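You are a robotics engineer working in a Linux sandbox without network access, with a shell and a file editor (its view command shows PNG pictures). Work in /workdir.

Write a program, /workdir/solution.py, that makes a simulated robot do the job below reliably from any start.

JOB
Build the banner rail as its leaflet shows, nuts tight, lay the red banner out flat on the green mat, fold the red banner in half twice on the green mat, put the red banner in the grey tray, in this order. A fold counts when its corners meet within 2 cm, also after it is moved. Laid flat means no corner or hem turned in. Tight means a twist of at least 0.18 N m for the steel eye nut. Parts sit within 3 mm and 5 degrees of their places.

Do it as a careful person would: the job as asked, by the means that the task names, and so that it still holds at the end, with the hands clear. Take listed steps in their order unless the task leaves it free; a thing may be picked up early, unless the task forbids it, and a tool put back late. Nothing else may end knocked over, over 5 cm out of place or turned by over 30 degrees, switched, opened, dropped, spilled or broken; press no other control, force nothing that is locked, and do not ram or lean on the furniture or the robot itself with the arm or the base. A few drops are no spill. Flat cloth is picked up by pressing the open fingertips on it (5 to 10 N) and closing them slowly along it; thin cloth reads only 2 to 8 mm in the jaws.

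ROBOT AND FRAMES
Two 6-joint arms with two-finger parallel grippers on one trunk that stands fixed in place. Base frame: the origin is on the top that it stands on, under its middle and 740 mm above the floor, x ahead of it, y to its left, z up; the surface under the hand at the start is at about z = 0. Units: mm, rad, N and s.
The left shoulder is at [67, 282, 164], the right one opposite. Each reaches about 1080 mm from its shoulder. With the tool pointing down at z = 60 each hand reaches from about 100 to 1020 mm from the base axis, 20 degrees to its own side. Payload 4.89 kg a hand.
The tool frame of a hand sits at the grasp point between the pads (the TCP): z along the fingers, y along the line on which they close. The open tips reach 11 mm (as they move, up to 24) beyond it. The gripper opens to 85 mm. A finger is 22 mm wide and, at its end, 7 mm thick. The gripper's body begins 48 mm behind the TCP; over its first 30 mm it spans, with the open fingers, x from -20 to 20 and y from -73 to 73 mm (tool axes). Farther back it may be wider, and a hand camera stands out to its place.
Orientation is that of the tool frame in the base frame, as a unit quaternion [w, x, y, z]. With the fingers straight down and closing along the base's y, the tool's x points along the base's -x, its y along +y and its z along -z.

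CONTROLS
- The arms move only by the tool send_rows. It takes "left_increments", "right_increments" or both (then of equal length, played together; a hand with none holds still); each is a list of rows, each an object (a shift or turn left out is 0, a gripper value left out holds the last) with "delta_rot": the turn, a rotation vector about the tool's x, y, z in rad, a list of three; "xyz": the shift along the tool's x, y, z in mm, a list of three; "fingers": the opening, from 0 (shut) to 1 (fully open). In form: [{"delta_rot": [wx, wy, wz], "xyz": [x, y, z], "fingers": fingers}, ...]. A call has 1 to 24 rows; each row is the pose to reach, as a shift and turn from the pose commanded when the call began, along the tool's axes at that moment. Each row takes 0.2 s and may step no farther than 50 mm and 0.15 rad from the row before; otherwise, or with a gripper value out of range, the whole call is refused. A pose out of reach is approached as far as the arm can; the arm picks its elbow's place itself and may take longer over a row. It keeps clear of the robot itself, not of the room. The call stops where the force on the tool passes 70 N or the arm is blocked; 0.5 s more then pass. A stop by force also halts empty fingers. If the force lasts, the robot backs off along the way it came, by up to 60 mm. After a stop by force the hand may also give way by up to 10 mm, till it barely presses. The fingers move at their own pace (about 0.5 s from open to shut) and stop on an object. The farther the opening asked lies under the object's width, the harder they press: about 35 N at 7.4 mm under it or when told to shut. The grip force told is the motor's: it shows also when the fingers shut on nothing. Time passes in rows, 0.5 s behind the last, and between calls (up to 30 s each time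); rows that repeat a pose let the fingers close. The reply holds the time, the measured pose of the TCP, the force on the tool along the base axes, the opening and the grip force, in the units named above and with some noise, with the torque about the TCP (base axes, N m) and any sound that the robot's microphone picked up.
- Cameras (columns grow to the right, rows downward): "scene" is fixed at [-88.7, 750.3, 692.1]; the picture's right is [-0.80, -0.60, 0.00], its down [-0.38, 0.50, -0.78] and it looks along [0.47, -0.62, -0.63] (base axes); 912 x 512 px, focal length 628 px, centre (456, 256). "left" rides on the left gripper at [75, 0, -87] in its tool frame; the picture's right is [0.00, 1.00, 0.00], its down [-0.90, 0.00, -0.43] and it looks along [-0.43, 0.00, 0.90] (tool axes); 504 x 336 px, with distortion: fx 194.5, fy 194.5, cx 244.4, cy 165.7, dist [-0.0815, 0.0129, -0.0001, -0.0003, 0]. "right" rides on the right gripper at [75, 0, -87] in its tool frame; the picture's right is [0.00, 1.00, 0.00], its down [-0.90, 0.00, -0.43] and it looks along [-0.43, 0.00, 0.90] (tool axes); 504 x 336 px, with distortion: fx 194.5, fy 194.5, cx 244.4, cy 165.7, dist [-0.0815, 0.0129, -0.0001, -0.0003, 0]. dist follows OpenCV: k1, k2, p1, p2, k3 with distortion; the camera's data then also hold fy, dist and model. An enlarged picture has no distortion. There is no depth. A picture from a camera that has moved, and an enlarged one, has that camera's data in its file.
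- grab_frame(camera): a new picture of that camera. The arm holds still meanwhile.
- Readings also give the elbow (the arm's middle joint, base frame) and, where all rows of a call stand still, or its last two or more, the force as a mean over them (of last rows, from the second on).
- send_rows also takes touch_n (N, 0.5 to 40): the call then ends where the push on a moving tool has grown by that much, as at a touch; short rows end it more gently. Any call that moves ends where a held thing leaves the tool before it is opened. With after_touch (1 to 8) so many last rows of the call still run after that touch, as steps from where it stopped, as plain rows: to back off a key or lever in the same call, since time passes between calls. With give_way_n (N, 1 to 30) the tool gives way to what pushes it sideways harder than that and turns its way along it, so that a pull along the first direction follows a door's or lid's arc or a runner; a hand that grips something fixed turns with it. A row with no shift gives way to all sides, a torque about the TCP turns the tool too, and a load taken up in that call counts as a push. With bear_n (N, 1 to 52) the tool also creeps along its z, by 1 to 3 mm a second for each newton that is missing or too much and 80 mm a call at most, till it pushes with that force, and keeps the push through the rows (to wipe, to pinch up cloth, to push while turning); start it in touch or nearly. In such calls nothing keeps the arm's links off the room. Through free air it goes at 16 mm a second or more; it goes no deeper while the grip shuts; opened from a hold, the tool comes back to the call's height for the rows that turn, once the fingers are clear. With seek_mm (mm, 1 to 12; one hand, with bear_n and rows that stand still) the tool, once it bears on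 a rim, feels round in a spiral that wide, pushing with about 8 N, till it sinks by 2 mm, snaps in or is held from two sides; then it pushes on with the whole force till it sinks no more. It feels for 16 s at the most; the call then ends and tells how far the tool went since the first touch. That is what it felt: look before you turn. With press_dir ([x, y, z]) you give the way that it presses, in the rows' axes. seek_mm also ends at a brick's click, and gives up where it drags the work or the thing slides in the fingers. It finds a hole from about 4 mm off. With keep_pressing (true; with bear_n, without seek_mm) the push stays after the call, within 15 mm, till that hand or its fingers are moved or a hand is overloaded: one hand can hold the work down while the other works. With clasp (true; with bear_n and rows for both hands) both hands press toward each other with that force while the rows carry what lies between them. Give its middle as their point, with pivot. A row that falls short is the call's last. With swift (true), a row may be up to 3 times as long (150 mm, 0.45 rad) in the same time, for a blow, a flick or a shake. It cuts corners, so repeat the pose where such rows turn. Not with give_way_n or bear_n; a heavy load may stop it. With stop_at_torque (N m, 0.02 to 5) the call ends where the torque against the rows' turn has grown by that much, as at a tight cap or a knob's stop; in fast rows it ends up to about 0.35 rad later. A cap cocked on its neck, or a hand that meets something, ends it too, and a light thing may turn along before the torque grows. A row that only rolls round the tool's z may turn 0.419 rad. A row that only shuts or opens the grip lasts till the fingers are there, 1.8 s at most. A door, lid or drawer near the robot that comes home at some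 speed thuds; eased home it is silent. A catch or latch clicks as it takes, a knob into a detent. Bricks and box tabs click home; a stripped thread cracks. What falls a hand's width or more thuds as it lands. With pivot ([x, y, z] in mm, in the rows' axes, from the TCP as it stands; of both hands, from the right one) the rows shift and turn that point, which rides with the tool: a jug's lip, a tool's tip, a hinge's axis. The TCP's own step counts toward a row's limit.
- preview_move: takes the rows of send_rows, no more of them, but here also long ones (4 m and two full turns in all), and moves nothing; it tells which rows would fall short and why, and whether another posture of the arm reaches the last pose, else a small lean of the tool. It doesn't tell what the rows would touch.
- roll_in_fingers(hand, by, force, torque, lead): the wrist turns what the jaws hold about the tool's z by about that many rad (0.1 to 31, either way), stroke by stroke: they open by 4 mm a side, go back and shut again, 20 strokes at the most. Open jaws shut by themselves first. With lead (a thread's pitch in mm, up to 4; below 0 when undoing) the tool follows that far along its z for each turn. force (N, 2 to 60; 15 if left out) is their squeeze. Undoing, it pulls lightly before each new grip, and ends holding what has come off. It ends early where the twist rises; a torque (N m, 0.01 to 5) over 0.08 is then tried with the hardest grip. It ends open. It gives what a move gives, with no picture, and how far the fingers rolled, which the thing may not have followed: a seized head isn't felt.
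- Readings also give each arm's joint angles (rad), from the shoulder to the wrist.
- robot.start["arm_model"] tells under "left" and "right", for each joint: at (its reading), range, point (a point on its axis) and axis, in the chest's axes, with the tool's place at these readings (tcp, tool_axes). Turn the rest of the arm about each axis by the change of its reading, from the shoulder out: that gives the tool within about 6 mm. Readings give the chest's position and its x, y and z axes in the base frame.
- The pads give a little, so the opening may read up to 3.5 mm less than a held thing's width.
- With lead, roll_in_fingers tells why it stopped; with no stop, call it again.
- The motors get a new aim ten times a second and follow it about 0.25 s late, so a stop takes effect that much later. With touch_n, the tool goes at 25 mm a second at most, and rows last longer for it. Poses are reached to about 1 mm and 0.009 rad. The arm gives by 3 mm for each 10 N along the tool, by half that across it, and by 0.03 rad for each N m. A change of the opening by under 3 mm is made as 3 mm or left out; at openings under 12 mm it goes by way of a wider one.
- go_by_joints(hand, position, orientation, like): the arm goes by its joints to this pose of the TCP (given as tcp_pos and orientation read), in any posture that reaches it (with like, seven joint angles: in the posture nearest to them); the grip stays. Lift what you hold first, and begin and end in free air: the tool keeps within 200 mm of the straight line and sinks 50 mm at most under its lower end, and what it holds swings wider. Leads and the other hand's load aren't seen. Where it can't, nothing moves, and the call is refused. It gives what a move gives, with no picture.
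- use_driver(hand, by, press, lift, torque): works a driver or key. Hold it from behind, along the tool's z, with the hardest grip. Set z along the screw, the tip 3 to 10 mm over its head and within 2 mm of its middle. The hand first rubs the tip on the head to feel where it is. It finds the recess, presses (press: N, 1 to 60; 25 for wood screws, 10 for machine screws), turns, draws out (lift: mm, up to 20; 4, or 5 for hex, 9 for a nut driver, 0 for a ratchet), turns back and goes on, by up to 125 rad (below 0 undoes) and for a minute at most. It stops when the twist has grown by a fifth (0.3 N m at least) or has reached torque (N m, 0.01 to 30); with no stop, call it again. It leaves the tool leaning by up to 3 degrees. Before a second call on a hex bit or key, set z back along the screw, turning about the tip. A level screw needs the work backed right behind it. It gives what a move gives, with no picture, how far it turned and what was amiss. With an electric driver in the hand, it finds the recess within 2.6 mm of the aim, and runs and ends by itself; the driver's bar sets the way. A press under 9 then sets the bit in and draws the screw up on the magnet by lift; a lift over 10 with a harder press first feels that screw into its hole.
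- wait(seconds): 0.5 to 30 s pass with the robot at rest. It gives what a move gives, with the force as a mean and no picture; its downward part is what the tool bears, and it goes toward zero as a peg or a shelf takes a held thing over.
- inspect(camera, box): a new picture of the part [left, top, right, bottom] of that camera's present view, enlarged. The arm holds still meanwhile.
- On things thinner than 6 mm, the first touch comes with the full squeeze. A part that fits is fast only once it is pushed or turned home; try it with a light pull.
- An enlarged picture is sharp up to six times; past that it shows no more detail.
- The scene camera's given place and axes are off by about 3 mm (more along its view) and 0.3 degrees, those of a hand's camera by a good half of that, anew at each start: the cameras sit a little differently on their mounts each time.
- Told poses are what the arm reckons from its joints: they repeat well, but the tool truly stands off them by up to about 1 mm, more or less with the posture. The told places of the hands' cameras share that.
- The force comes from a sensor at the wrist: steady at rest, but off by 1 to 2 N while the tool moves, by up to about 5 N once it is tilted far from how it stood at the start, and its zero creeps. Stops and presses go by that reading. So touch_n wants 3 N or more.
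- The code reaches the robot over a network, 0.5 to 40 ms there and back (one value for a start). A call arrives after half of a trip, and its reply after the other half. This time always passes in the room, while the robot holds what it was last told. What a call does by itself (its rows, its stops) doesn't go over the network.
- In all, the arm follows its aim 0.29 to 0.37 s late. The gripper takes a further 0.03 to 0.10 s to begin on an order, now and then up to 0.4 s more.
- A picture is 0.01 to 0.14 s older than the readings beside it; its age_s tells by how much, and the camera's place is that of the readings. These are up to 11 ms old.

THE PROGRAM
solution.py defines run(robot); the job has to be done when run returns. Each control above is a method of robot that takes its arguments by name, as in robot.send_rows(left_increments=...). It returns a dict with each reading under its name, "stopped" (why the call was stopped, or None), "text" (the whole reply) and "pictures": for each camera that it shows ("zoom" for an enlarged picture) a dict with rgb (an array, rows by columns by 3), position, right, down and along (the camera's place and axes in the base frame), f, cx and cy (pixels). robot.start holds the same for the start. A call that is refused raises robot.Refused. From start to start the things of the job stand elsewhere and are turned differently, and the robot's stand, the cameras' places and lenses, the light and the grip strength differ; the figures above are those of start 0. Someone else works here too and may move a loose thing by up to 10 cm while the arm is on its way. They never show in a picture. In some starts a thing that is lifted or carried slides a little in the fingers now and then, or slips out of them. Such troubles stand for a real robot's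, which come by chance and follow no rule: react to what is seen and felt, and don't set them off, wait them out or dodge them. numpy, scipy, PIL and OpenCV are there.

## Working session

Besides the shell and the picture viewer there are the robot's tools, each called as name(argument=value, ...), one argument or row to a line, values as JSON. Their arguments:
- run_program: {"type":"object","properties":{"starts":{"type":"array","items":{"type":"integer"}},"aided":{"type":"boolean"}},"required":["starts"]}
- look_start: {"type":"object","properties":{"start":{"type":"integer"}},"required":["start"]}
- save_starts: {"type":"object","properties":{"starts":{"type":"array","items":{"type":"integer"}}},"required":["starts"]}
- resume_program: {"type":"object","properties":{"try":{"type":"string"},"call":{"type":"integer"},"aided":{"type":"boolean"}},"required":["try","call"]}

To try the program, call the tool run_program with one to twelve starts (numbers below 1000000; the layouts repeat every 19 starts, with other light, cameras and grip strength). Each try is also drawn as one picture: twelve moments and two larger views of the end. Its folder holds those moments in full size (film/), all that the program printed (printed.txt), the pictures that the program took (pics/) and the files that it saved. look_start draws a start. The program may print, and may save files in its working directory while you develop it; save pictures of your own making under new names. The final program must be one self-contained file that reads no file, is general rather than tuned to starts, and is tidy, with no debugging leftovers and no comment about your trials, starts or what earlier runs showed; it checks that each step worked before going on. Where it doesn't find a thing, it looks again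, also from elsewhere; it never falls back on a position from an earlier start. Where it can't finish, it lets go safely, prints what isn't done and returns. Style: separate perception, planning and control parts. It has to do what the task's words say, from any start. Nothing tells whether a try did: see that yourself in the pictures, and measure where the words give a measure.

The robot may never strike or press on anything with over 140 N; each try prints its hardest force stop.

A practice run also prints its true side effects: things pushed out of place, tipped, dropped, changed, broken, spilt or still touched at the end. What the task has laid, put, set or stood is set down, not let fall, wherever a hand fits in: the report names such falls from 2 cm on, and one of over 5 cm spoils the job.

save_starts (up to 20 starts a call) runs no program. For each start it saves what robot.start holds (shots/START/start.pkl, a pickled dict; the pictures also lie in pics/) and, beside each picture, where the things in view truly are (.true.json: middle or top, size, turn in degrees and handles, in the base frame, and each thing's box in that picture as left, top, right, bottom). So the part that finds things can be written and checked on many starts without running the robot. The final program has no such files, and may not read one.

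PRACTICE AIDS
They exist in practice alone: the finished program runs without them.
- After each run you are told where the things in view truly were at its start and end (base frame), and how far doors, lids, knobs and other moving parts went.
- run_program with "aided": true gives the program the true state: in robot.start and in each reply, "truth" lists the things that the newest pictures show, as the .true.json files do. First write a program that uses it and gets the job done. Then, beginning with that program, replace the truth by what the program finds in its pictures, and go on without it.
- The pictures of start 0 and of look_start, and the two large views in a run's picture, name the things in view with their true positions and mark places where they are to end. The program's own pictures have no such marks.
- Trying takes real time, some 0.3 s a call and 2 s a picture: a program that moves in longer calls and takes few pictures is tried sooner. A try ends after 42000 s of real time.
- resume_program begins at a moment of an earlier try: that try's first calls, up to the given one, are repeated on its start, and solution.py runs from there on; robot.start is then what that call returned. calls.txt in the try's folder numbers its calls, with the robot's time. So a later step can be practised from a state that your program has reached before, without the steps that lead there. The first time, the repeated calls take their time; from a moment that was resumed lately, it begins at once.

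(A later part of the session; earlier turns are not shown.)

```bash
cd /workdir && cat src/10_geometry.py src/50_arms.py src/52_eyes.py src/80_run.py
```

```text
import math
from collections import namedtuple

import cv2
import numpy as np
from scipy import ndimage, optimize
from scipy.spatial.transform import Rotation

# ======================================================================================
# Geometry
# ======================================================================================

UP = np.array([0.0, 0.0, 1.0])
TOOL_DOWN = np.diag([-1.0, 1.0, -1.0])
HANDS = ("left", "right")


class Failed(Exception):
    """A step of the job cannot be completed."""


class Mishap(Exception):
    """An attempt went wrong; another one may succeed."""


def vec(*values):
    return np.array(values, float)


def unit(v):
    v = np.asarray(v, float)
    return v / max(np.linalg.norm(v), 1e-9)


def norm(v):
    return float(np.linalg.norm(v))


def at_height(p, z):
    return vec(p[0], p[1], z)


def heading(v):
    return math.atan2(v[1], v[0])


def direction(angle):
    return vec(math.cos(angle), math.sin(angle))


def across(v):
    return vec(-v[1], v[0])


def wrap(angle, period=2 * math.pi):
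    return (angle + period / 2) % period - period / 2


def turn(rotvec):
    return Rotation.from_rotvec(rotvec).as_matrix()


def rotvec_of(matrix):
    return Rotation.from_matrix(matrix).as_rotvec()


def tool(yaw=0.0, pitch=0.0):
    """Tool axes, fingers down. The camera faces along yaw; pitch > 0 leans the hand that way."""
    return turn([0, 0, yaw]) @ turn([0, pitch, 0]) @ TOOL_DOWN


def other(hand):
    return "right" if hand == "left" else "left"


# The arms: base axes, the side on which the wrist is set off, and link lengths.
ARM_BASE = {"left": vec(60, 420), "right": vec(60, -420)}
WRIST_SIDE = {"left": -1.0, "right": 1.0}
WRIST_OFFSET, WRIST_TO_TCP = 133.0, 242.0


def finger_reach(opening):
    """How far the fingertips stand beyond the TCP."""
    return 24.0 - 13.0 * (opening / 85.0) ** 2.5


def arm_heading(hand, position, axes=TOOL_DOWN):
    """The direction in which the arm's plane points when its hand has this pose."""
    wrist = (position - WRIST_TO_TCP * axes[:, 2])[:2] - ARM_BASE[hand]
    return heading(wrist) - WRIST_SIDE[hand] * math.asin(min(1.0, WRIST_OFFSET / norm(wrist)))


def split_yaw(axes):
    """Returns yaw and lean (a rotation vector) with axes = Rz(yaw) turn(lean) TOOL_DOWN."""
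    _, _, z, w = Rotation.from_matrix(axes @ TOOL_DOWN).as_quat()
    yaw = wrap(2 * math.atan2(z, w))
    return yaw, rotvec_of(turn([0, 0, -yaw]) @ axes @ TOOL_DOWN)


def wrist_roll(hand, position, axes):
    return wrap(split_yaw(axes)[0] - arm_heading(hand, position, axes))


def swing_path(hand, start, end, count=12):
    """Poses between two poses that circle the arm's base and keep the wrist within its range."""
    ends = []
    for p, r in (start, end):
        offset = p[:2] - ARM_BASE[hand]
        bearing = wrap(heading(offset) + WRIST_SIDE[hand] * 0.6) - WRIST_SIDE[hand] * 0.6
        facing = bearing + wrap(arm_heading(hand, p, r) - bearing)
        ends.append(np.r_[bearing, norm(offset), p[2], facing + wrist_roll(hand, p, r), split_yaw(r)[1]])
    poses = []
    for k in range(1, count + 1):
        v = ends[0] + (ends[1] - ends[0]) * k / count
        poses.append((at_height(ARM_BASE[hand] + v[1] * direction(v[0]), v[2]),
                      turn([0, 0, v[3]]) @ turn(v[4:]) @ TOOL_DOWN))
    return poses


def leveled(axes):
    return tool(split_yaw(axes)[0])

# ======================================================================================
# Control: the two arms
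# ======================================================================================

class Arms:
    """Moves the hands to poses in the base frame and keeps the newest readings."""

    ROWS = 24
    GIVE = 0.4  # mm for each newton along the tool

    def __init__(self, robot):
        self.robot = robot
        self.state = robot.start
        self.leaflet = None
        self.aim = {hand: (self.position(hand), self.axes(hand)) for hand in HANDS}

    def call(self, control, **arguments):
        try:
            reply = getattr(self.robot, control)(**arguments)
        except self.robot.Refused as refusal:
            raise Mishap(f"the robot refused {control}: {refusal}") from refusal
        if "left_tcp_pos" in reply:
            self.state = reply
        return reply

    def position(self, hand):
        return np.array(self.state[hand + "_tcp_pos"], float)

    def axes(self, hand):
        w, x, y, z = self.state[hand + "_orientation"]
        return Rotation.from_quat([x, y, z, w]).as_matrix()

    def width(self, hand):
        return float(self.state[hand + "_width"])

    def force(self, hand):
        return np.array(self.state.get(hand + "_mean force", self.state[hand + "_ft_force"]), float)

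    def joints(self, hand):
        return np.array(self.state[hand + "_joint angles"], float)

    def rows(self, hand, poses):
        """The rows for poses (position, axes, opening or None), counted from the commanded pose."""
        p0, r0 = self.aim[hand]
        return [{"xyz": (r0.T @ (p - p0)).tolist(), "delta_rot": rotvec_of(r0.T @ r).tolist(),
                 **({} if opening is None else {"fingers": float(np.clip(opening / 85.0, 0, 1))})}
                for p, r, opening in poses]

    def note_aim(self, hand, asked, stopped, pressing):
        """Keeps track of the commanded pose, which stops and presses move away from the pose asked."""
        (p, r), force = (self.position(hand), self.axes(hand)), self.force(hand)
        if stopped or norm(p - asked[0]) > 2.5 + self.GIVE * norm(force) + 100 * pressing:
            asked = (p, r)
        if pressing:
            self.aim[hand] = (asked[0] + r[:, 2] * ((p - self.GIVE * force - asked[0]) @ r[:, 2]), asked[1])
        else:
            trust = 0.25 * (norm(force) < 2.5)
            self.aim[hand] = (asked[0] + trust * (p - asked[0]), asked[1] @ turn(trust * rotvec_of(asked[1].T @ r)))

    def play(self, tracks, **options):
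        """Runs equally long lists of (position, axes, opening or None), one pose a row."""
        for first in range(0, len(next(iter(tracks.values()))), self.ROWS):
            parts = {hand: poses[first:first + self.ROWS] for hand, poses in tracks.items()}
            reply = self.call("send_rows", **{hand + "_increments": self.rows(hand, poses)
                                              for hand, poses in parts.items()}, **options)
            for hand, poses in parts.items():
                self.note_aim(hand, poses[-1], reply["stopped"], "bear_n" in options)
            if reply["stopped"] or any(norm(self.aim[hand][0] - poses[-1][0]) > 2 for hand, poses in parts.items()):
                break
        return reply

    def follow(self, stages, step=48.0, swing=0.145, **options):
        """Passes through stages, each {hand: (position, axes, opening)}; None keeps a value."""
        hands = [hand for hand in HANDS if any(hand in stage for stage in stages)]
        now = dict(self.aim)
        tracks = {hand: [] for hand in hands}
        for stage in stages:
            legs = {}
            for hand in hands:
                p0, r0 = now[hand]
                p, r, opening = (tuple(stage.get(hand, ())) + (None,) * 3)[:3]
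                now[hand] = (p0 if p is None else np.asarray(p, float), r0 if r is None else r)
                legs[hand] = (p0, r0, now[hand][0] - p0, rotvec_of(r0.T @ now[hand][1]), opening)
            pace = stage.get("step", step)
            count = max([stage.get("rows", 1)] + [
                math.ceil(max(norm(leg[2]) / pace, norm(leg[3]) / swing) - 1e-6) for leg in legs.values()])
            for hand, (p0, r0, shift, rotation, opening) in legs.items():
                tracks[hand] += [(p0 + shift * k / count, r0 @ turn(rotation * k / count), opening)
                                 for k in range(1, count + 1)]
        if max([step] + [stage.get("step", 0) for stage in stages]) > 50 or swing > 0.15:
            options["swift"] = True
        return self.play(tracks, **options)

    def move(self, hand, position=None, axes=None, opening=None, **options):
        return self.follow([{hand: (position, axes, opening)}], **options)

    def shift(self, hand, offset, opening=None, **options):
        return self.move(hand, self.aim[hand][0] + offset, None, opening, **options)

    def roll(self, hand, angle, pace, **options):
        """Turns a hand about its own axis, by pace a row."""
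        (p, r), count = self.aim[hand], max(2, math.ceil(abs(angle) / pace))
        return self.play({hand: [(p, r @ turn(UP * angle * k / count), None) for k in range(1, count + 1)]}, **options)

    def route(self, hand, goal, clearance):
        return plan_route(hand, self.aim[hand], goal, clearance, self.leaflet)

    def travel(self, goals, clearance=140.0, step=90.0, swing=0.3, opening=None):
        """Takes hands to {hand: (position, axes)} in arcs, no lower than clearance on the way."""
        routes = {hand: self.route(hand, goal, clearance) for hand, goal in goals.items()}
        costs = {hand: np.cumsum([0.0] + [
            max(norm(b[0] - a[0]) / step, norm(rotvec_of(a[1].T @ b[1])) / swing, 1e-4)
            for a, b in zip(route, route[1:])]) for hand, route in routes.items()}
        count = math.ceil(max(cost[-1] for cost in costs.values()) + 0.8)
        shares = np.cumsum([0.6] + [1.0] * (count - 2) + [0.6])[:count]
        tracks = {}
        for hand, route in routes.items():
            marks = np.interp(shares / shares[-1] * costs[hand][-1], costs[hand], np.arange(len(route)))
            tracks[hand] = []
            for mark in marks:
                k = min(int(mark), len(route) - 2)
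                (p0, r0), (p1, r1), part = route[k], route[k + 1], mark - k
                tracks[hand].append((p0 + (p1 - p0) * part, r0 @ turn(rotvec_of(r0.T @ r1) * part), opening))
        self.play(tracks, **({"swift": True} if step > 48 or swing > 0.145 else {}))
        for hand, goal in goals.items():
            self.expect_at(hand, goal[0])

    def expect_at(self, hand, position, tolerance=10.0):
        if norm(self.position(hand) - position) > tolerance:
            raise Mishap(f"the {hand} hand did not get where it was sent")

    def can_follow(self, hand, poses):
        rows = self.rows(hand, [(p, r, None) for p, r in poses])
        return self.call("preview_move", **{hand + "_increments": rows})["text"].startswith("every row")

# ======================================================================================
# Control: looking round
# ======================================================================================

class Eyes:
    """Takes pictures with the hand cameras."""

    def __init__(self, arms):
        self.arms = arms
        self.mount = {hand: np.zeros(6) for hand in HANDS}
        self.sample = {hand: (self.whole(hand), arms.position(hand), arms.axes(hand)) for hand in HANDS}

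    def whole(self, hand):
        return View(self.arms.call("grab_frame", camera=hand)["pictures"][hand], self.mount[hand])

    def pixels_of(self, hand, points):
        """Where points lie in the hand camera's present view."""
        view, position, axes = self.sample[hand]
        return view.project((points - self.arms.position(hand)) @ self.arms.axes(hand) @ axes.T + position)

    def enlarge(self, hand, points):
        pixels = self.pixels_of(hand, np.array(points, float))
        size = np.array(self.sample[hand][0].rgb.shape[1::-1])
        low = np.clip(pixels.min(0), 0, size - 40)
        high = np.clip(pixels.max(0), low + 30, size)
        picture = self.arms.call("inspect", camera=hand, box=[*low.tolist(), *high.tolist()])["pictures"]["zoom"]
        return View(picture, self.mount[hand])

    def area(self, hand, centre, half, z=0.0):
        return self.enlarge(hand, [at_height(centre + half * vec(i, j), z) for i in (-1, 1) for j in (-1, 1)])

    def spot(self, hand, point, radius):
        return self.enlarge(hand, circle(point, UP, radius, radius / 2)[:, :3])


PART_RADII = {"flat spacer": 9.0, "tipped spacer": 11.0, "lying nut": 20.0, "standing nut": 15.0}


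class Scene:
    """What has been seen on the table; posts are the tops of mounted nuts, missed the grasps that failed."""

    def __init__(self):
        self.mat = self.rail = self.strip = self.leaflet = self.tray = self.overview = None
        self.parts, self.posts, self.missed = [], [], []

    def floor_at(self, xy):
        return MAT_TOP if self.mat.outside(xy) < 0 else 0.0

    def covered(self):
        """The ground that the rail in its cradle and the loose strip take up."""
        boxes = [Box(self.rail.xy, self.rail.angle, RAIL_SIZE + (16, 16))] if self.rail else []
        return boxes + ([Box(self.strip.xy, self.strip.angle, STRIP_SIZE)] if self.strip else [])

    def hand_room(self, position, axes, opening):
        """How far a hand that stands on the table stays from the leaflet, the finished rail and the tray's rim."""
        body, tips = (position + points @ axes.T for points in (HAND_CORNERS, fingertip_corners(opening + 16)))
        gaps = [leaflet_clearance(self.leaflet, position, axes), body[:, 2].min() - MAT_TOP]
        if self.rail:
            cradle = self.covered()[0]
            gaps += [np.maximum(cradle.outside(body), body[:, 2] - 85).min(), cradle.outside(tips).min()]
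        if self.tray:
            gaps += [np.maximum(self.tray.outside(body), body[:, 2] - TRAY_RIM).min() - 4,
                     max(self.tray.outside(tips).min(), -self.tray.outside(tips).max() - 4)]
        return min(gaps)

    def ground_room(self, points):
        """How far points on the table lie from what stands round the mat."""
        boxes = self.covered() + [box for box in (self.leaflet, self.tray) if box]
        return np.min([box.outside(points) for box in boxes], 0)

    def rail_is_clear_of(self, part):
        return self.rail is None or self.rail.outside(part.xy) > 0

    def room_at(self, points, wanted):
        """How far the points are from all things but the wanted one."""
        gaps = [box.outside(points).min() for box in self.covered() if norm(box.xy - wanted.xy) > 10]
        gaps += [np.linalg.norm(points[:, :2] - part.xy, axis=1).min() - PART_RADII[part.kind]
                 for part in self.parts if norm(part.xy - wanted.xy) > 15]
        return min(gaps, default=100.0)

    def forget(self, xy):
        self.parts = [part for part in self.parts if norm(part.xy - xy) > 22]

    def note(self, part):
        self.forget(part.xy)
        self.parts.append(part)

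    def free_spot(self, size):
        """A bare box on the mat, as near to the rail as can be; its long side lies across the mat."""
        plan = Plan(self.overview, self.mat.xy, MAT_SIZE / 2, MAT_TOP, 3.0, self.mat.angle)
        taken = plan.xy[morph(plan.colours()[0] > 0.2, cv2.MORPH_OPEN, 1)]
        taken = np.vstack([taken.reshape(-1, 2)] + [part.xy for part in self.parts])
        spots = []
        for along in np.arange(-220, 221, 20):
            for side in (0, 40, -40, 80, -80) if size[0] < 150 else (0,):
                box = Box(self.mat.point(along, side), self.mat.angle - math.pi / 2, size)
                room = min([30.0, *box.outside(taken)])
                reach = min(reach_margin(hand, at_height(box.xy, 30), TOOL_DOWN) for hand in HANDS)
                spots.append((norm(box.xy - self.rail.xy) - 20 * room - 5 * min(reach, 40), box))
        return min(spots, key=lambda spot: spot[0])[1]


# ======================================================================================
# The job
# ======================================================================================

def let_go_safely(bench, banner):
    """Sets down whatever is held and lifts the hands clear."""
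    try:
        if bench.held:
            bench.recover()
        elif bench.scene.mat:
            banner.fingers.recover()
    except (Mishap, Failed) as trouble:
        print("the hands are not clear:", trouble)


def run(robot):
    arms, scene = Arms(robot), Scene()
    eyes = Eyes(arms)
    bench, banner = Bench(arms, eyes, scene), BannerJob(arms, eyes, scene)
    undone = "the rail, and laying out, folding and putting away the banner"
    try:
        bench.overview()
        RailBuilder(arms, eyes, scene, bench).build()
        undone = "the banner is not folded in the tray"
        banner.do()
    except (Mishap, Failed) as trouble:
        let_go_safely(bench, banner)
        print(f"not done: {undone} ({trouble})")
    else:
        print("done: the rail is built and the banner lies folded in the tray")
```

```bash
cd /workdir && cat dev/hooks.py dev/f2.py dev/v1.py dev/build.sh dev/mk.sh dev/mock.py dev/lib.py dev/pv.py dev/sc.py dev/cu.py
```

```text
import pickle, time, sys, traceback
T0 = time.time(); PICN = [0]; TRUTH = {}
def log(*a):
    with open('log.txt', 'a') as f: print(*a, file=f)
def _who(skip=()):
    f = sys._getframe(2); names = []
    while f and len(names) < 2:
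        n = f.f_code.co_name
        if n not in ('call', 'roll', 'play', 'follow', 'move', 'shift', 'travel', 'enlarge', 'spot', 'area', 'whole', 'reach', '<lambda>', '<listcomp>', '<genexpr>', '<dictcomp>', '_call', '_w') : names.append(n)
        f = f.f_back
    return '<'.join(names)
def f1(v): return '(' + ','.join('%.1f' % x for x in v) + ')'
LIMIT = [520]
_call0 = Arms.call; CALLN = [0]
def _call(self, control, **k):
    CALLN[0] += 1
    if self.state['time_s'] > LIMIT[0]: raise SystemError('dev time limit')
    try: r = _call0(self, control, **k)
    except Exception as e:
        log(CALLN[0], 'REFUSED', _who(), control, str(e)[:200]); raise
    tr = r.get('truth') or []
    tr = tr['things'] if isinstance(tr, dict) else tr
    TRUTH['now'] = tr
    if control in ('grab_frame', 'inspect'):
        pic = dict(r['pictures']['zoom' if control == 'inspect' else k['camera']]); PICN[0] += 1
        pic['png'] = cv2.imencode('.png', np.asarray(pic.pop('rgb')))[1]
        name = '%03d_%s' % (PICN[0], _who().split('<')[0])
        pickle.dump({'pic': pic, 'truth': tr, 'hand': k['camera'], 'mount': TRUTH.get('mount', {}).get(k['camera']), 'state': {a: b for a, b in self.state.items() if a not in ('pictures', 'truth', 'text', 'arm_model')}}, open(name + '.pkl', 'wb'))
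        log(CALLN[0], '  pic', name)
    elif control == 'preview_move':
        if not r['text'].startswith('every'): log(CALLN[0], '  no', _who(), r['text'][:110].replace('\n', ' '))
    else:
        hs = [h for h in HANDS if h + '_increments' in k or k.get('hand') == h] or HANDS
        opt = ' '.join('%s=%.2g' % (a, b) for a, b in k.items() if isinstance(b, (int, float)) and a != 'swift')
        for key in r:
            if 'sound' in key and r[key]: log('   SOUND', r[key])
        s = (r['stopped'] or ''); s = s.split('): ')[-1][:45] if s else ''
        log(CALLN[0], r['time_s'], _who(), opt, *['%s%s F%s T%.2f j%.2f w%.1f' % (h[0], f1(r[h + '_tcp_pos']), f1(r.get(h + '_mean force', r[h + '_ft_force'])), r[h + '_ft_torque'][2], r[h + '_joint angles'][-1], r[h + '_width']) for h in hs], ('STOP ' + s) if s else '')
    return r
Arms.call = _call
_eyes0 = Eyes.__init__
def _eyes(self, arms):
    _eyes0(self, arms); TRUTH['mount'] = self.mount
Eyes.__init__ = _eyes
def show(x):
    if isinstance(x, Sighting): return '[%s %s %.0f s%.2f]' % (x.kind, f1(x.xy), math.degrees(x.angle), x.score)
    if isinstance(x, Box): return '[box %s %.1f %s]' % (f1(x.xy), math.degrees(x.angle), f1(x.size))
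    if isinstance(x, Grasp): return '[grasp %s %s o%.0f yaw%.2f lean%.2f>%.2f]' % (x.part.kind, x.hand, x.hold.offset, x.yaw, x.lean, x.towards)
    if isinstance(x, np.ndarray): return f1(x.ravel()[:12])
    if isinstance(x, (list, tuple)): return '(' + ' '.join(show(y) for y in x) + ')'
    if isinstance(x, float): return '%.2f' % x
    return str(x)[:150]
def trace(owner, *names):
    for name in names:
        def make(fn, name):
            def _w(*a, **k):
                r = fn(*a, **k); log('   =', name, show(r)); return r
            return _w
        if owner is None: globals()[name] = make(globals()[name], name)
        else: setattr(owner, name, make(getattr(owner, name), name))
def truths(*keys):
    log('   truth', *['%s%s/%s/%s' % (t['name'].split()[-1], f1(t.get('centre', t.get('top'))), t.get('yaw'), t.get('tilt')) for t in TRUTH.get('now', []) if any(k in t['name'] for k in keys)])
def guarded(go):
    def run(robot):
        try: go(robot)
        except Exception: log(traceback.format_exc())
        log('real', time.time() - T0)
    return run

def print(*a, file=None):
    if file is None: log('   PRINT', *a)
    else: file.write(' '.join(map(str, a)) + '\n')

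def print(*a, file=None):
    if file is None: log('   PRINT', *a)
    else: file.write(' '.join(map(str, a)) + '\n')
def banner():
    for t in TRUTH.get('now', []):
        if t['name']=='red banner': return t
def corners(): return np.array(banner()['own_corners'],float)
def spread():
    t=banner()
    if not t: return -1
    c=corners(); return max(norm(a-b) for a in c for b in c)
def pairs():
    t=banner()
    if not t: return -1
    c=corners(); d=lambda i,j:norm(c[i]-c[j])
    return min(max(d(0,1),d(2,3)),max(d(0,3),d(1,2)))
def logc(tag):
    t=banner()
    if t: log('   C',tag,*[f1(c).replace('.0','') for c in t['own_corners']],'open',t['lies_open'],'top',t['top_z'])
def after(owner,name,fn):
    f0=getattr(owner,name)
    def _w(*a,**k):
        r=f0(*a,**k); fn(a,r); return r
    setattr(owner,name,_w)
def before(owner,name,fn):
    f0=getattr(owner,name)
    def _w(*a,**k):
        fn(a); return f0(*a,**k)
    setattr(owner,name,_w)
def showp(p): return '[%s %s in%.0f yaw%.2f]'%(p.hand[0],f1(p.spot),math.degrees(heading(p.inward)),p.yaw)
def _survey(a,r):
    logc('survey'); t=banner(); tag=''
    if t: tag='/S%.0f'%spread() if spread()<80 else '/P%.0f'%pairs() if pairs()<70 else '/o%.2f'%t['lies_open'] if isinstance(t['lies_open'],float) else ''
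    log('   = STEP survey area %.2f%s'%(r.area/BANNER_SIZE.prod(),tag))
after(Fingers,'survey',_survey)
after(Sheet,'__init__',lambda a,r:log('   = sheet sides',f1(a[0].sides),'gaps',f1(a[0].gaps),'dents',f1(a[0].dents),'skew %.0f'%a[0].skew,*map(f1,a[0].corners)))
before(Fingers,'pinch',lambda a:log('   = pinch',*map(showp,a[1])))
after(Fingers,'pinch',lambda a,r:logc('pinched %s'%r))
before(Fingers,'unpinch',lambda a:logc('laid'))
before(Fingers,'draw_off',lambda a:logc('laid'))
before(Fingers,'slide',lambda a:log('   = slide',*['%s%s+%s'%(s.hand[0],f1(s.spot),f1(s.shift)) for s in a[1]]))
before(Fingers,'slide',lambda a:log('   = STR') if len(a[1])==2 else log('   = SCR') if len(a)>2 else None)
after(Spreader,'tauten',lambda a,r:logc('taut %.0f'%r))
after(Spreader,'take_first_corner',lambda a,r:log('   = COR'))
after(Spreader,'take_opposite_corner',lambda a,r:log('   = OPP' if r else '   = NOOPP'))
after(Spreader,'take_next_corner',lambda a,r:log('   = NXT%.0f'%math.degrees(a[1].slant) if r else '   = NONXT'))
after(Spreader,'by_hem',lambda a,r:r and log('   = HEM%+d'%a[0].held_side))
after(Spreader,'look_from_left',lambda a,r:(logc('look'),r and log('   = tips',*['%s k%.1f d%.0f'%(f1(t.xy),cornerness(t),norm(at_height(t.xy,4)-a[0].fingers.tips('right'))) for t in r.tips()])))
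before(Folder,'first_fold',lambda a:log('   = FLAT'))
before(Folder,'second_fold',lambda a:log('   = FOLD2'))
before(Stower,'stow',lambda a:log('   = STOW'))
after(Stower,'survey',lambda a,r:(logc('tray'),log('   = END/S%.0f'%spread())))
def variants(robot): pass
def go(robot):
    arms=Arms(robot); eyes=Eyes(arms); scene=Scene(); variants(robot)
    arms.travel({'left':(vec(400,400,330),tool(0)),'right':OVERVIEW},330)
    view=eyes.whole('right'); scene.mat=mat=find_mat([view]); scene.leaflet=arms.leaflet=find_leaflet(view,mat)
    scene.tray=find_tray(view,beside(mat),vec(260,200)); log('mat',show(mat),'tray',show(scene.tray))
    scene.rail=Box(on_mat(mat,0,335),0,RAIL_SIZE)
    BannerJob(arms,eyes,scene).do(); log('DONE')
LIMIT[0]=250
run=guarded(go)
def variants(robot):
    k=int(abs(robot.start['right_tcp_pos'][0])*10)
    Folder.FOLD_OPENING=(40,56,76)[k%3]; Stower.GRIP=((56,10),(56,20),(80,14))[k//3%3]
    log('   = VAR%d/%d,%d'%(Folder.FOLD_OPENING,*Stower.GRIP))
#!/bin/sh
cd /workdir; extra=""; for n in "$@"; do extra="$extra dev/$n.py"; done
cat src/*.py dev/hooks.py $extra > solution.py && python -c "import ast;ast.parse(open('solution.py').read())"
#!/bin/sh
cd /workdir; for m in "372 -100" "372 -150" "322 -150" "372 -50"; do echo "== $m"; python dev/mock.py $m $1; grep -E "= [A-Z]{3}|WARN|Error|PRINT|DONE|Failed|Mishap|File" /tmp/mock/log.txt | head -40 | cut -c1-150 | sed 's/STEP survey area//; s/   = //' | tr '\n' '|'; echo; done
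"""Kinematic stand-in: catches typos, reach and hand-distance problems. usage: mock.py MX MY"""
import sys,os,pickle,numpy as np,cv2,math
from scipy.spatial.transform import Rotation as Ro
os.makedirs('/tmp/mock',exist_ok=True); os.chdir('/tmp/mock'); os.system('rm -f /tmp/mock/*')
G={}; exec(compile(open('/workdir/solution.py').read(),'sol','exec'),G)
M=np.array([float(sys.argv[1]),float(sys.argv[2])])
def rect(x0,x1,y0,y1): return [(x1,y1),(x0,y1),(x0,y0),(x1,y0)]
def eared(x0,x1,y0,y1,k,e):
    r=rect(x0,x1,y0,y1); c,p,n=map(np.array,(r[k],r[k-1],r[(k+1)%4])); u=lambda v:v/np.linalg.norm(v)
    return r[:k]+[tuple(c+u(p-c)*e),tuple(c+u(n-c)*e)]+r[k+1:]
EAR=int(os.environ.get('EAR',0))
STATES=[[(130,0),(130,70),(-40,130),(-60,60),(-150,0),(-30,-30),(-10,40)],[(0,215),(-60,155),(-30,-230),(30,-230),(60,155)],
 [(125,255),(-104,111),(-35,0),(-104,-110),(125,-253)],eared(-120,155,-175,259,EAR,25),rect(-110,140,-175,259),rect(-130,145,-175,259),rect(-135,140,-45,173),rect(-5,132,-119,100),
 [tuple(np.array(p)+(424,-590)-M) for p in rect(-109,110,-60,77)]]
class Rob:
    Refused=ValueError
    def __init__(s):
        s.start=pickle.load(open('/workdir/shots/0/start.pkl','rb')); s.t=0; s.k=int(sys.argv[3]) if len(sys.argv)>3 else 0; s.lift=False
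        s.P={h:np.array(s.start[h+'_tcp_pos']) for h in('left','right')}; s.R={h:np.diag([-1.,1,-1]) for h in s.P}; s.W={h:85. for h in s.P}; s.n=0
    def reply(s,**k):
        r={'time_s':round(s.t,1),'stopped':None,'text':'every row','truth':[{'name':'grey tray','top':[424.0,-590.0,4.0],'yaw':-95.0}]}
        for h in s.P:
            x,y,z,w=Ro.from_matrix(s.R[h]).as_quat()
            r.update({h+'_tcp_pos':list(s.P[h]),h+'_orientation':[w,x,y,z],h+'_ft_force':[0,0,0],h+'_ft_torque':[0,0,0],h+'_width':s.W[h],h+'_joint angles':[0]*7})
        r.update(k); return r
    def send_rows(s,left_increments=None,right_increments=None,**o):
        s.n+=1; rows={h:r for h,r in(('left',left_increments),('right',right_increments)) if r}; P0=dict(s.P); R0=dict(s.R); warn={}
        for i in range(len(next(iter(rows.values())))):
            for h in rows:
                r=rows[h][i]; p=P0[h]+R0[h]@np.array(r['xyz']); R=R0[h]@Ro.from_rotvec(r['delta_rot']).as_matrix(); m=3 if o.get('swift') else 1
                a=Ro.from_matrix(s.R[h].T@R).as_rotvec()
                if np.linalg.norm(p-s.P[h])>50*m+.01 or (np.linalg.norm(a)>.15*m+1e-6 and np.abs(a[:2]).max()>1e-4): raise ValueError('step too long')
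                s.P[h],s.R[h]=p,R
                if 'fingers' in r:
                    w=max(r['fingers']*85,3.4 if 'bear_n' in o or s.W[h]==3.4 else 0)
                    if s.W[h]==3.4 and w>3.4 and (h=='right' or s.k==1): s.k=min(s.k+1,len(STATES)-1)
                    if s.k==0 and s.W['right']==3.4 and p[2]>400: s.k=1
                    s.W[h]=w
                g=G['reach_margin'](h,p,R)
                if g<0: warn[h+' reach']=min(warn.get(h+' reach',0),round(g))
                g=G['wrist_roll'](h,p,R)
                if abs(g)>3: warn[h+' roll']=round(g,2)
            pts={h:s.P[h]+np.vstack([G['HAND_CORNERS'],[[0,0,24],[0,0,-180],[0,0,-242]]])@s.R[h].T for h in s.P}
            d=np.linalg.norm(pts['left'][:,None]-pts['right'][None],axis=2).min()
            if d<110: warn['near']=min(warn.get('near',(999,)),(round(d),i,[int(v) for v in np.r_[s.P['left'],s.P['right']]]))
            s.t+=.2
        if 'bear_n' in o:
            for h in rows: s.P[h]=s.P[h]+s.R[h][:,2]*(3+24*-s.R[h][2,2]-s.P[h][2])/s.R[h][2,2]
        if o.get('bear_n')==8: s.slides=getattr(s,'slides',0)+len(rows); s.k+=s.slides%2==0
        if warn: G['log']('   WARN',warn)
        s.t+=.5; return s.reply()
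    def preview_move(s,**k): return {'text':'every row'}
    def wait(s,seconds): s.t+=seconds; return s.reply()
    def pic(s,cam,box=None):
        if cam=='scene': cam='right'
        R=s.R[cam]; ax=R@np.array([[0,1,0],[-.903,0,-.43],[-.43,0,.903]]).T; eye=s.P[cam]+R@np.array([75,0,-87.]); f,cx,cy=194.5,244.4,165.7
        if box:
            z=min(504/(box[2]-box[0]),336/(box[3]-box[1])); f*=z; cx=(cx-(box[0]+box[2])/2)*z+252; cy=(cy-(box[1]+box[3])/2)*z+168
        tex=np.full((1600,1200,3),(150,118,96),np.uint8); T=lambda q:np.round(np.array(q)+(200,900)).astype(np.int32)
        cv2.fillPoly(tex,[T(M+rect(-170,170,-280,280))],(50,125,95))
        c,sn=math.cos(-.09),math.sin(-.09); rot=np.array([[c,sn],[-sn,c]])
        cv2.fillPoly(tex,[T(np.array(rect(-161,161,-111,111))@rot+(424,-590))],(170,172,178))
        cv2.fillPoly(tex,[T(M+STATES[s.k])],(150,90,110))
        u,v=np.meshgrid(np.arange(504)+.5,np.arange(336)+.5); d=np.stack([(u-cx)/f,(v-cy)/f,u*0+1],-1)@ax.T
        q=(eye+d*((4-eye[2])/np.minimum(d[...,2:],-1e-3))).astype(np.float32)
        rgb=cv2.remap(tex,q[...,0]+200,q[...,1]+900,1,borderMode=cv2.BORDER_REPLICATE)
        q=((eye+d*((36-eye[2])/np.minimum(d[...,2:],-1e-3)))[...,:2]-(424,-590))@rot.T
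        rgb[(np.abs(q)<(161,111)).all(-1)&(np.abs(rgb.astype(int)-(150,90,110)).sum(-1)>20)]=(170,172,178)
        return dict(rgb=rgb,position=eye,right=ax[:,0],down=ax[:,1],along=ax[:,2],f=f,cx=cx,cy=cy)
    def grab_frame(s,camera): return s.reply(pictures={camera:s.pic(camera)})
    def inspect(s,camera,box): return s.reply(pictures={'zoom':s.pic(camera,box)})
G['LIMIT'][0]=900
G['run'](Rob())
import glob,pickle,sys,os,time,json
src=''.join(open(f).read() for f in sorted(glob.glob('/workdir/src/*.py')))
exec(compile(src,'src','exec'),globals())
def load(f):
    d=pickle.load(open(f,'rb'))
    if 'png' in d['pic']: d['pic']['rgb']=cv2.imdecode(d['pic']['png'],1)
    tr=d.get('truth') or []; d['truth']=tr['things'] if isinstance(tr,dict) else tr; return d
def tru(d,name): return [t for t in d['truth'] if name in t['name']]
def draw(view,edges,im=None,col=(0,255,0)):
    im=cv2.resize(view.rgb[:,:,::-1],None,fx=2,fy=2,interpolation=cv2.INTER_CUBIC) if im is None else im
    for p in view.project(edges[:,:3]): cv2.circle(im,tuple(int(round(v*2+0.5)) for v in p),1,col,-1)
    return im
def crop(view,im,P,half,size=260):
    c=view.project(P)*2; w=half*view.scale(P)*2
    return cv2.warpAffine(im,np.array([[size/2/w,0,size/2-c[0]*size/2/w],[0,size/2/w,size/2-c[1]*size/2/w]]),(size,size))
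def label(im,t):
    for k,l in enumerate(t.split('\n')): cv2.putText(im,l,(3,13+14*k),0,0.42,(0,255,255),1)
    return im
def sheet(ims,cols,out='/workdir/view/a.png'):
    H=max(i.shape[0] for i in ims); W=max(i.shape[1] for i in ims)
    ims=[np.pad(i,((0,H-i.shape[0]),(0,W-i.shape[1]),(0,0))) for i in ims]
    while len(ims)%cols: ims.append(ims[0]*0)
    cv2.imwrite(out,np.vstack([np.hstack(ims[i:i+cols]) for i in range(0,len(ims),cols)]))
np.set_printoptions(precision=2,suppress=True,linewidth=160)
def alltruth(R):
    T={}
    for f in sorted(glob.glob(R+'/*.pkl')):
        for t in load(f)['truth']: T[(t['name'],tuple(t.get('centre',t.get('top'))))]=t
    return {'truth':list(T.values())}
def rail_of(d): return np.array([t for t in d['truth'] if t['name']=='banner rail'][0]['centre'])
def view_of(d): return View(d['pic'],d['mount'] if d.get('mount') is not None else np.zeros(6))
"""pv.py RUN COLS PITCH start:pic ... : plan views round the cloth with true corners"""
exec(open('/workdir/dev/tc1.py').read().split("if __name__")[0])
ims=[]
for a in sys.argv[4:]:
    s,n=a.split(':'); R='/workdir/runs/%s_start%s'%(sys.argv[1],s); d=load(glob.glob(R+'/%03d_*.pkl'%int(n))[0])
    b=tru(d,'red banner'); T=np.array(b[0]['own_corners']) if b else np.zeros((0,3)); c=np.array(b[0]['centre'][:2]) if b else np.array(d['state']['right_tcp_pos'][:2])
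    H=float(os.environ.get('H',165)); p=Plan(view_of(d),c,H,float(os.environ.get('Z',6)),float(sys.argv[3])); im=p.rgb[:,:,::-1].copy(); P=lambda q:tuple(int(round(v)) for v in p.pixel(q))
    if os.environ.get('E'):
        g=np.log(p.rgb.astype(np.float32).sum(2)+10); m=np.median(g[hue(p.rgb)>0.3]); im=np.repeat(np.clip(128+(g-m)*float(os.environ['E']),0,255).astype(np.uint8)[...,None],3,2)
    for k,t in enumerate(T): cv2.drawMarker(im,P(t[:2]),[(0,0,0),(255,0,0),(0,255,255),(255,255,255)][k],cv2.MARKER_CROSS,7,1)
    ims.append(label(upright(im,1),a))
sheet(ims,int(sys.argv[2]))
import sys,glob,re
for R in sorted(glob.glob('/workdir/runs/%s_start*'%sys.argv[1]),key=lambda r:int(r.split('start')[1])):
    try: L=open(R+'/log.txt').read().splitlines()
    except Exception: continue
    out=[];t='0';n='0'
    for l in L:
        m=re.match(r'(\d+) ([\d.]+) ',l)
        if m: n,t=m.groups()
        if l.startswith('   = STEP survey'): out.append('#%s@%s:%s'%(n,t.split('.')[0],l.split()[-1]))
        elif re.match(r'   = [A-Z]{3}',l): out.append(l[5:])
        elif 'PRINT' in l: out.append('{%s:%s}'%(n,l.split('PRINT ')[1].replace('trying again: ','').replace('the ','')[:32]))
        elif 'STOP' in l and 'touch' not in l: out.append('STOP'+n)
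        elif l.startswith(('DONE','real')): out.append(l[:9])
        elif re.match(r'[\w.]*(Error|Failed|Mishap|Refused)\b',l): out.append('!!'+n+' '+l[:110])
    print(R.split('start')[1],' '.join(out))
"""cu.py RUN start:pic ... : close-ups of the four corners"""
exec(open('/workdir/dev/tc1.py').read().split("if __name__")[0])
ims=[]
for a in sys.argv[2:]:
    s,n=a.split(':'); R='/workdir/runs/%s_start%s'%(sys.argv[1],s); mat=matof(alltruth(R)); d=load(glob.glob(R+'/%03d_*.pkl'%int(n))[0])
    c=find_cloth(view_of(d),mat,mat.xy,SURVEY_HALF); sh=Sheet(c,mat); T=np.array(tru(d,'red banner')[0]['own_corners'])
    for k,q in enumerate(sh.corners):
        p=Plan(view_of(d),q+unit(c.centre-q)*30,55,4.5,0.6); im=p.rgb[:,:,::-1].copy(); P=lambda q:tuple(int(round(v)) for v in p.pixel(q))
        cv2.circle(im,P(q),2,(0,255,255),-1)
        for t in T: cv2.drawMarker(im,P(t[:2]),(0,0,0),cv2.MARKER_CROSS,10,1)
        t=T[np.linalg.norm(T[:,:2]-q,axis=1).argmin()]
        ims.append(label(upright(im,1),'%s %s g%.0f e%.0f z%.0f'%(a,['FL','NL','NR','FR'][k],sh.gaps[k],norm(t[:2]-q),t[2])))
sheet(ims,8)
```

```bash
cd /workdir && cat dev/an11.py dev/an10.py && python dev/an11.py 028 2>&1 | cut -c1-220 | head -70
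```

```text
"""fold events: corners before / pinched / after"""
import sys,glob,re,numpy as np
for run in sys.argv[1:]:
  for R in sorted(glob.glob('/workdir/runs/%s_start*'%run),key=lambda r:int(r.split('start')[1])):
    L=open(R+'/log.txt').read().splitlines(); C=lambda l:np.array([eval(x) for x in re.findall(r'\([^)]*\)',l)],float)
    prev=None; ev=None
    for l in L:
        if l.startswith('   C survey') or l.startswith('   C END') or l.startswith('   C tray'):
            c=C(l); S=max(np.linalg.norm(a-b) for a in c for b in c)
            if ev and S<70: print(R[14:],*ev,'\n     =>',*['(%.0f,%.0f,%.0f)'%(*(q-c.mean(0))[:2],q[2]) for q in c],'S%.0f'%S)
            ev=[re.sub(r'open.*','',l[11:])]
        elif ev is not None and 'rise<pinch' in l: ev.append(re.sub(r'F\([^)]*\) T\S+ j\S+ |\.\d(?=[,)])','',l.split('pinch ')[1]))
        elif ev is not None and l.startswith('   C pinched'): ev.append('\n     P'+re.sub(r'open.*','',l[17:]))
import sys,glob,re,numpy as np,math
for run in sys.argv[1:]:
  for R in sorted(glob.glob('/workdir/runs/%s_start*'%run),key=lambda r:int(r.split('start')[1])):
    out=[]
    for l in open(R+'/log.txt'):
        if re.match(r'   = [A-Z]{3}',l) and 'STEP' not in l: last=l.split()[1]
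        if l.startswith('   C survey'):
            c=np.array([eval(x) for x in re.findall(r'\([^)]*\)',l)],float); o=float(l.split()[-3]); d=lambda i,j:np.linalg.norm(c[i,:2]-c[j,:2])
            if o>0.95:
                m=c[:,:2].mean(0); q=c[:,:2]-m; k=int(np.argmax(q@[1,1])); s=d(k,(k+2)%4)-d((k+1)%4,(k+3)%4)
                cw=np.sign(np.cross(np.r_[q[0],0],np.r_[q[1],0])[2])
                out.append('%s[%.0f %.0f %.0f %.0f FL%d%s D%+.0f]'%(last,d(0,1),d(1,2),d(2,3),d(3,0),k,'f' if cw>0 else 'b',s))
            elif out and out[-1][-1]==']' and last=='FLAT':
                out.append('e(%.0f,%.0f)(%.0f,%.0f)'%(*(c[0]-c[3])[:2],*(c[1]-c[2])[:2]))
    if out: print(R[14:],*out)
028_start4  (472,-184,4) (197,-189,5) (186,-191,8) (462,-190,4)   l(329,11,55) w4.1 r(326,-176,58) w4.1  
     P (436,-183,4) (234,-189,6) (229,-192,8) (423,-188,4)  
     => (16,8,6) (-2,-2,4) (-10,-10,4) (-3,3,6) S32
028_start6  (519,-84,4) (245,-88,5) (235,-90,8) (511,-89,6)   l(377,114,55) w1.6 r(378,-73,56) w6.8  
     P (490,-89,4) (269,-92,11) (283,-103,6) (477,-93,6)  
     => (9,0,7) (5,0,4) (-7,0,4) (-7,-2,9) S16
028_start12  (517,-190,4) (241,-190,4) (235,-192,6) (509,-192,10)   l(378,8,54) w4.0 r(374,-176,57) w4.0  
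     P (483,-185,4) (279,-193,4) (278,-193,6) (471,-188,10)  
     => (16,10,4) (-4,-4,7) (-12,-10,4) (-0,4,14) S35
028_start16  (516,-137,4) (239,-138,6) (234,-140,8) (511,-140,5)   l(373,63,55) w3.6 r(371,-122,56) w4.4  
     P (501,-132,4) (276,-140,7) (272,-141,9) (487,-137,5)  
     => (26,6,4) (-12,-1,4) (-18,-6,4) (4,2,7) S46
```

```bash
cd /workdir && cat src/20_vision.py | sed -n 1,232p; cat dev/tc1.py dev/tm.py
```

```text
# ======================================================================================
# Perception: cameras, top views and outline fitting
# ======================================================================================

FINGER_LINE = 0.13
TABLE_WARMTH, WARMTH_SPAN = 0.43, 0.48


def hue(rgb):
    """About 0 for grey and for the table, below -0.5 for the mat, above 0.3 for the banner."""
    logs = np.log(rgb.astype(np.float32) + 4)
    return logs[..., 0] + logs[..., 2] - 2 * logs[..., 1]


def warmth(rgb):
    logs = np.log(rgb.astype(np.float32) + 4)
    return logs[..., 0] - logs[..., 2]


def lightness(rgb):
    return np.log(rgb.astype(np.float32).mean(-1) + 4)


def disc(radius):
    size = 2 * max(1, int(round(radius))) + 1
    return cv2.getStructuringElement(cv2.MORPH_ELLIPSE, (size, size))


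def morph(mask, operation, radius):
    return cv2.morphologyEx(mask.astype(np.uint8), operation, disc(radius)) > 0


def largest(mask):
    labels, count = ndimage.label(mask)
    return labels == 1 + np.bincount(labels.ravel(), minlength=2)[1:].argmax() if count else mask


def hull(mask):
    filled = np.zeros(mask.shape, np.uint8)
    if mask.any():
        cv2.fillConvexPoly(filled, cv2.convexHull(np.argwhere(mask)[:, ::-1].astype(np.int32)), 1)
    return filled > 0


class View:
    """A picture with its camera; mount corrects the told camera pose (shift, turn; camera axes)."""

    def __init__(self, picture, mount=np.zeros(6)):
        self.picture = picture
        self.rgb = np.asarray(picture["rgb"])[:, :, :3]
        told = np.array([picture["right"], picture["down"], picture["along"]], float).T
        self.eye = np.array(picture["position"], float) + told @ mount[:3]
        self.axes = told @ turn(mount[3:])
        self.focal = vec(picture["f"], picture.get("fy", picture["f"]))
        self.centre = vec(picture["cx"], picture["cy"]) - 0.5
        self.radial = np.array(picture.get("dist", [0, 0]), float)[:2]
        self.tensors = {}

    def project(self, points):
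        local = (np.asarray(points, float) - self.eye) @ self.axes
        xy = local[..., :2] / np.maximum(local[..., 2:], 1.0)
        r2 = np.minimum((xy ** 2).sum(-1, keepdims=True), 9.0)
        return xy * (1 + self.radial[0] * r2 + self.radial[1] * r2 ** 2) * self.focal + self.centre

    def scale(self, point):
        """Pixels to a millimetre at this point."""
        return self.focal[0] / max(1.0, (np.asarray(point, float) - self.eye) @ self.axes[:, 2])

    def shows(self, pixels, past_fingers=False):
        """Which pixels lie in the picture, and as a rule above the hand's own fingers."""
        height, width = self.rgb.shape[:2]
        bottom = height - 1 if past_fingers else min(height - 1, self.centre[1] + FINGER_LINE * self.focal[1])
        return (pixels[..., 0] >= 1) & (pixels[..., 0] <= width - 2) & (pixels[..., 1] >= 1) & (pixels[..., 1] <= bottom - 1)

    def edge_strength(self, pixels, normals, blur):
        """How clearly (0 to 1) the picture has an edge across the normals at these pixels."""
        blur = round(blur, 1)
        if blur not in self.tensors:
            image = np.log(self.rgb.astype(np.float32) + 25.0)
            gx, gy = (ndimage.gaussian_filter(image, (blur, blur, 0), order=order) * (2.5 * blur)
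                      for order in ((0, 1, 0), (1, 0, 0)))
            self.tensors[blur] = [(a * b).mean(2) for a, b in ((gx, gx), (gx, gy), (gy, gy))]
        where = [pixels[..., 1], pixels[..., 0]]
        xx, xy, yy = (ndimage.map_coordinates(t, where, order=1) for t in self.tensors[blur])
        nx, ny = normals[..., 0], normals[..., 1]
        over = np.maximum(xx * nx * nx + 2 * xy * nx * ny + yy * ny * ny, 0)
        strength = np.maximum(np.sqrt(over) - np.sqrt(np.maximum(xx + yy - over, 0)), 0)
        return strength / (strength + 0.15)


class Plan:
    """A picture laid out on a level plane; columns run along angle, rows across it."""

    def __init__(self, view, centre, half, z, pitch, angle=0.0):
        self.view, self.z, self.pitch = view, z, pitch
        self.basis = np.array([direction(angle), across(direction(angle))])
        count = np.round(np.ones(2) * half / pitch).astype(int)
        self.origin = np.asarray(centre[:2], float) - (count * pitch) @ self.basis
        self.xy = self.point(np.stack(np.meshgrid(*(np.arange(2 * n + 1) for n in count)), -1))
        pixels = view.project(np.dstack([self.xy, np.full(self.xy.shape[:2], z)])).astype(np.float32)
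        shrink = pitch * view.scale(at_height(centre, z))
        source = cv2.GaussianBlur(view.rgb, (0, 0), 0.4 * shrink) if shrink > 1.5 else view.rgb
        self.rgb = cv2.remap(source, pixels[..., 0], pixels[..., 1], cv2.INTER_LINEAR,
                             borderMode=cv2.BORDER_REPLICATE)
        self.seen = view.shows(pixels)

    def colours(self):
        """Hue, greyness (0 on the table, 1 on grey things) and lightness over that of the table."""
        rgb = cv2.GaussianBlur(self.rgb, (0, 0), 0.7)
        hues, warm, light = hue(rgb), warmth(rgb), lightness(rgb)
        table = self.seen & (np.abs(hues) < 0.2) & (np.abs(warm - TABLE_WARMTH) < 0.2)
        if table.sum() < 200:
            return hues, (TABLE_WARMTH - warm) / WARMTH_SPAN, light - np.median(light)
        return (hues - np.median(hues[table]), (np.median(warm[table]) - warm) / WARMTH_SPAN,
                light - np.median(light[table]))

    def point(self, pixels):
        return self.origin + (np.asarray(pixels, float) * self.pitch) @ self.basis

    def pixel(self, points):
        return (np.asarray(points, float)[..., :2] - self.origin) @ self.basis.T / self.pitch

    def cast(self, points):
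        """The pixels at which points above or below the plane appear."""
        rays = np.asarray(points, float) - self.view.eye
        ground = self.view.eye + rays * (self.z - self.view.eye[2]) / rays[..., 2:]
        return np.round(self.pixel(ground)).astype(np.int32)


def arc(centre, u, v, angles):
    """Points and tangents of a circle spanned by the radii u and v."""
    c, s = np.cos(angles)[:, None], np.sin(angles)[:, None]
    return np.hstack([centre + c * u + s * v, (c * v - s * u) / norm(u)])


def line(a, b, gap=1.0):
    shares = np.linspace(0.05, 0.95, max(2, int(norm(b - a) / gap)))[:, None]
    return np.hstack([a + shares * (b - a), np.tile(unit(b - a), (len(shares), 1))])


def circle(centre, axis, radius, gap=1.0):
    u = unit(np.cross(axis, vec(0.3, 0.9, 0.1))) * radius
    return arc(centre, u, np.cross(axis, u), np.linspace(0, 2 * math.pi, int(6.3 * radius / gap), endpoint=False))


def cylinder(eye, foot, top, radius, bore=0.0, gap=1.0):
    """The visible edges of a cylinder, as points with tangents."""
    near, far = (top, foot) if (eye - top) @ (top - foot) > (eye - foot) @ (foot - top) else (foot, top)
    axis = unit(near - far)
    side = unit(np.cross(axis, eye - near)) * radius
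    front = np.cross(side, axis)
    half = np.linspace(-1.5, 1.5, int(3 * radius / gap))
    slant = norm(np.cross(axis, unit(eye - near)))
    edges = [circle(near, axis, radius, gap), arc(far, front, side, half)]
    edges += [line(far + s, near + s, gap / max(slant, 0.05)) for s in (side, -side)]
    if bore and slant < 0.97:
        edges.append(circle(near, axis, bore, gap))
    return np.vstack(edges)


def outline_score(view, edges, blur, shifts=np.zeros((1, 2))):
    """The mean edge strength along the edges, for each level shift of them."""
    middle = edges[:, :3].mean(0)
    pixels = view.project(edges[:, :3])
    run = view.project(edges[:, :3] + 0.2 * edges[:, 3:]) - pixels
    normals = run[:, ::-1] * (1, -1) / np.maximum(np.linalg.norm(run, axis=1, keepdims=True), 1e-6)
    moves = view.project(middle + np.pad(shifts, ((0, 0), (0, 1)))) - view.project(middle)
    blur = max(0.9, blur * view.scale(middle))
    return view.edge_strength(pixels + moves[:, None], normals, blur).mean(1)


class Sighting:
    """Where a thing was seen: its place on the table, its heading and how well the outline fitted."""

    def __init__(self, xy, angle, score=1.0, kind="", floor=0.0):
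        self.xy, self.angle, self.score, self.kind, self.floor = np.asarray(xy, float), angle, score, kind, floor


def fit_outline(view, shape, xy, reach, angles=(0.0,), blur=0.8):
    """Searches round xy, and over the angles, for the pose at which shape(eye, xy, angle) fits best."""
    ticks = np.arange(-reach, reach + 0.01, 1.3 * blur)
    shifts = np.stack(np.meshgrid(ticks, ticks), -1).reshape(-1, 2)
    leads = []
    for angle in angles:
        scores = outline_score(view, shape(view.eye, xy, angle)[::2], blur, shifts)
        leads.append((scores.max(), *(xy + shifts[scores.argmax()]), angle))
    free = 3 if len(angles) > 1 else 2
    best = None
    for lead in sorted(leads, reverse=True)[:3]:
        pose = np.array(lead[1:])
        for width in (blur, 0.25):
            def misfit(change):
                x, y, angle = pose + np.pad(change, (0, 3 - free))
                return -outline_score(view, shape(view.eye, vec(x, y), angle), width)[0]
            steps = np.vstack([np.zeros(free), np.diag(vec(1, 1, 0.07)[:free] * width)])
            found = optimize.minimize(misfit, steps[0], method="Nelder-Mead",
                                      options={"initial_simplex": steps, "xatol": 0.02, "fatol": 1e-3, "maxfev": 70})
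            pose[:free] += found.x
        if best is None or -found.fun > best.score:
            best = Sighting(pose[:2], pose[2], -found.fun)
    return best


def peak(scores):
    """The column and row of the highest score, to a fraction of a pixel."""
    row, column = np.unravel_index(scores[1:-1, 1:-1].argmax(), np.array(scores.shape) - 2)
    place = []
    for first, (a, b, c) in ((column, scores[row + 1, column:column + 3]), (row, scores[row:row + 3, column + 1])):
        place.append(first + 1 + np.clip((a - c) / (2 * min(a - 2 * b + c, -1e-9)), -1, 1))
    return np.array(place)


def calibrate_mount(pictures, spot):
    """The camera mount error that makes pictures of one patterned spot agree, and their disagreement."""
    def pattern(view, half):
        grey = np.log(Plan(view, spot, half, spot[2], 0.2).rgb.astype(np.float32).sum(2) + 30)
        return cv2.GaussianBlur(grey, (0, 0), 1.5) - cv2.GaussianBlur(grey, (0, 0), 6)

    def misfit(values):
        mount, point = values[:6], at_height(values[6:], spot[2])
        views = [View(picture, mount) for picture in pictures]
        errors = [(view.project(point) - pixel) / view.scale(point) / 0.15 for view, pixel in zip(views, pixels)]
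        return np.r_[np.ravel(errors), mount[:3] / 2.0, mount[3:] / 0.003]

    told = [View(picture) for picture in pictures]
    template, pixels = pattern(told[0], 15), []
    for view in told:
        shift = peak(cv2.matchTemplate(pattern(view, 24), template, cv2.TM_CCOEFF_NORMED)) * 0.2 - 9
        pixels.append(view.project(spot + at_height(shift, 0)))
    found = optimize.least_squares(misfit, np.r_[np.zeros(6), spot[:2]], x_scale=[1, 1, 1, 0.003, 0.003, 0.003, 1, 1])
    return found.x[:6], 0.15 * np.abs(found.fun[:-6]).max()
exec(open('/workdir/dev/lib.py').read())
def matof(d):
    t=tru(d,'green mat')[0]; return Box(t['top'][:2],math.pi/2,MAT_SIZE)
def paint(c,d=None,k=0.7):
    im=c.plan.rgb[:,:,::-1].copy(); P=lambda p:tuple(int(round(v)) for v in c.plan.pixel(p))
    for p in c.outline: cv2.circle(im,P(p),0,(255,255,0),-1)
    for t in c.tips():
        k=cornerness(t); cv2.circle(im,P(t.xy),5,(0,255,0) if k>2 else (0,255,255) if k>1 else (255,0,255),2)
    if d and tru(d,'red banner'):
        for q in tru(d,'red banner')[0]['own_corners']: cv2.drawMarker(im,P(np.array(q[:2])),(0,0,0),cv2.MARKER_CROSS,10,2)
    return im
def upright(im,k=0.8): return cv2.resize(np.ascontiguousarray(im.transpose(1,0,2)[::-1,::-1]),None,fx=k,fy=k,interpolation=cv2.INTER_AREA)
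if __name__=='__main__':
    ims=[]
    for f in sys.argv[2:]:
        d=load(f); mat=matof(d); t0=time.time(); c=find_cloth(view_of(d),mat,mat.xy,vec(200,340))
        if c: ims.append(label(upright(paint(c,d)),f.split('/')[-2][:3]+f.split('start')[1][:-4]+' %.2f %s'%(c.area/BANNER_SIZE.prod(),'cut' if c.cut_off else '')))
    print(time.time()-t0); sheet(ims,int(sys.argv[1]))
exec(open('/workdir/dev/tc1.py').read().split("if __name__")[0])
for f in sorted(glob.glob('/workdir/runs/028_start*/*survey.pkl')):
    d=load(f); b=tru(d,'red banner')
    if not b or b[0]['lies_open']<0.95 or not tru(d,'green mat'): continue
    mat=matof(d); p=Plan(view_of(d),mat.xy,SURVEY_HALF,4.5,1.5); h=p.colours()[0]; r=redness(cv2.GaussianBlur(p.rgb,(0,0),.7)); w=warmth(cv2.GaussianBlur(p.rgb,(0,0),.7))
    c=find_cloth(view_of(d),mat,mat.xy,SURVEY_HALF); g=(mat.outside(p.xy)<-6)&(c.depths<-8)&p.seen; y=(np.linalg.norm(p.xy-c.centre,axis=-1)<70)&(h<-0.2)
    q=lambda a,m:np.percentile(a[m],[0.2,50,99.8]).round(2)
    print(f[14:26],'mat r',q(r,g),'w',q(w,g),'| yellow r',q(r,y),'w',q(w,y))
```

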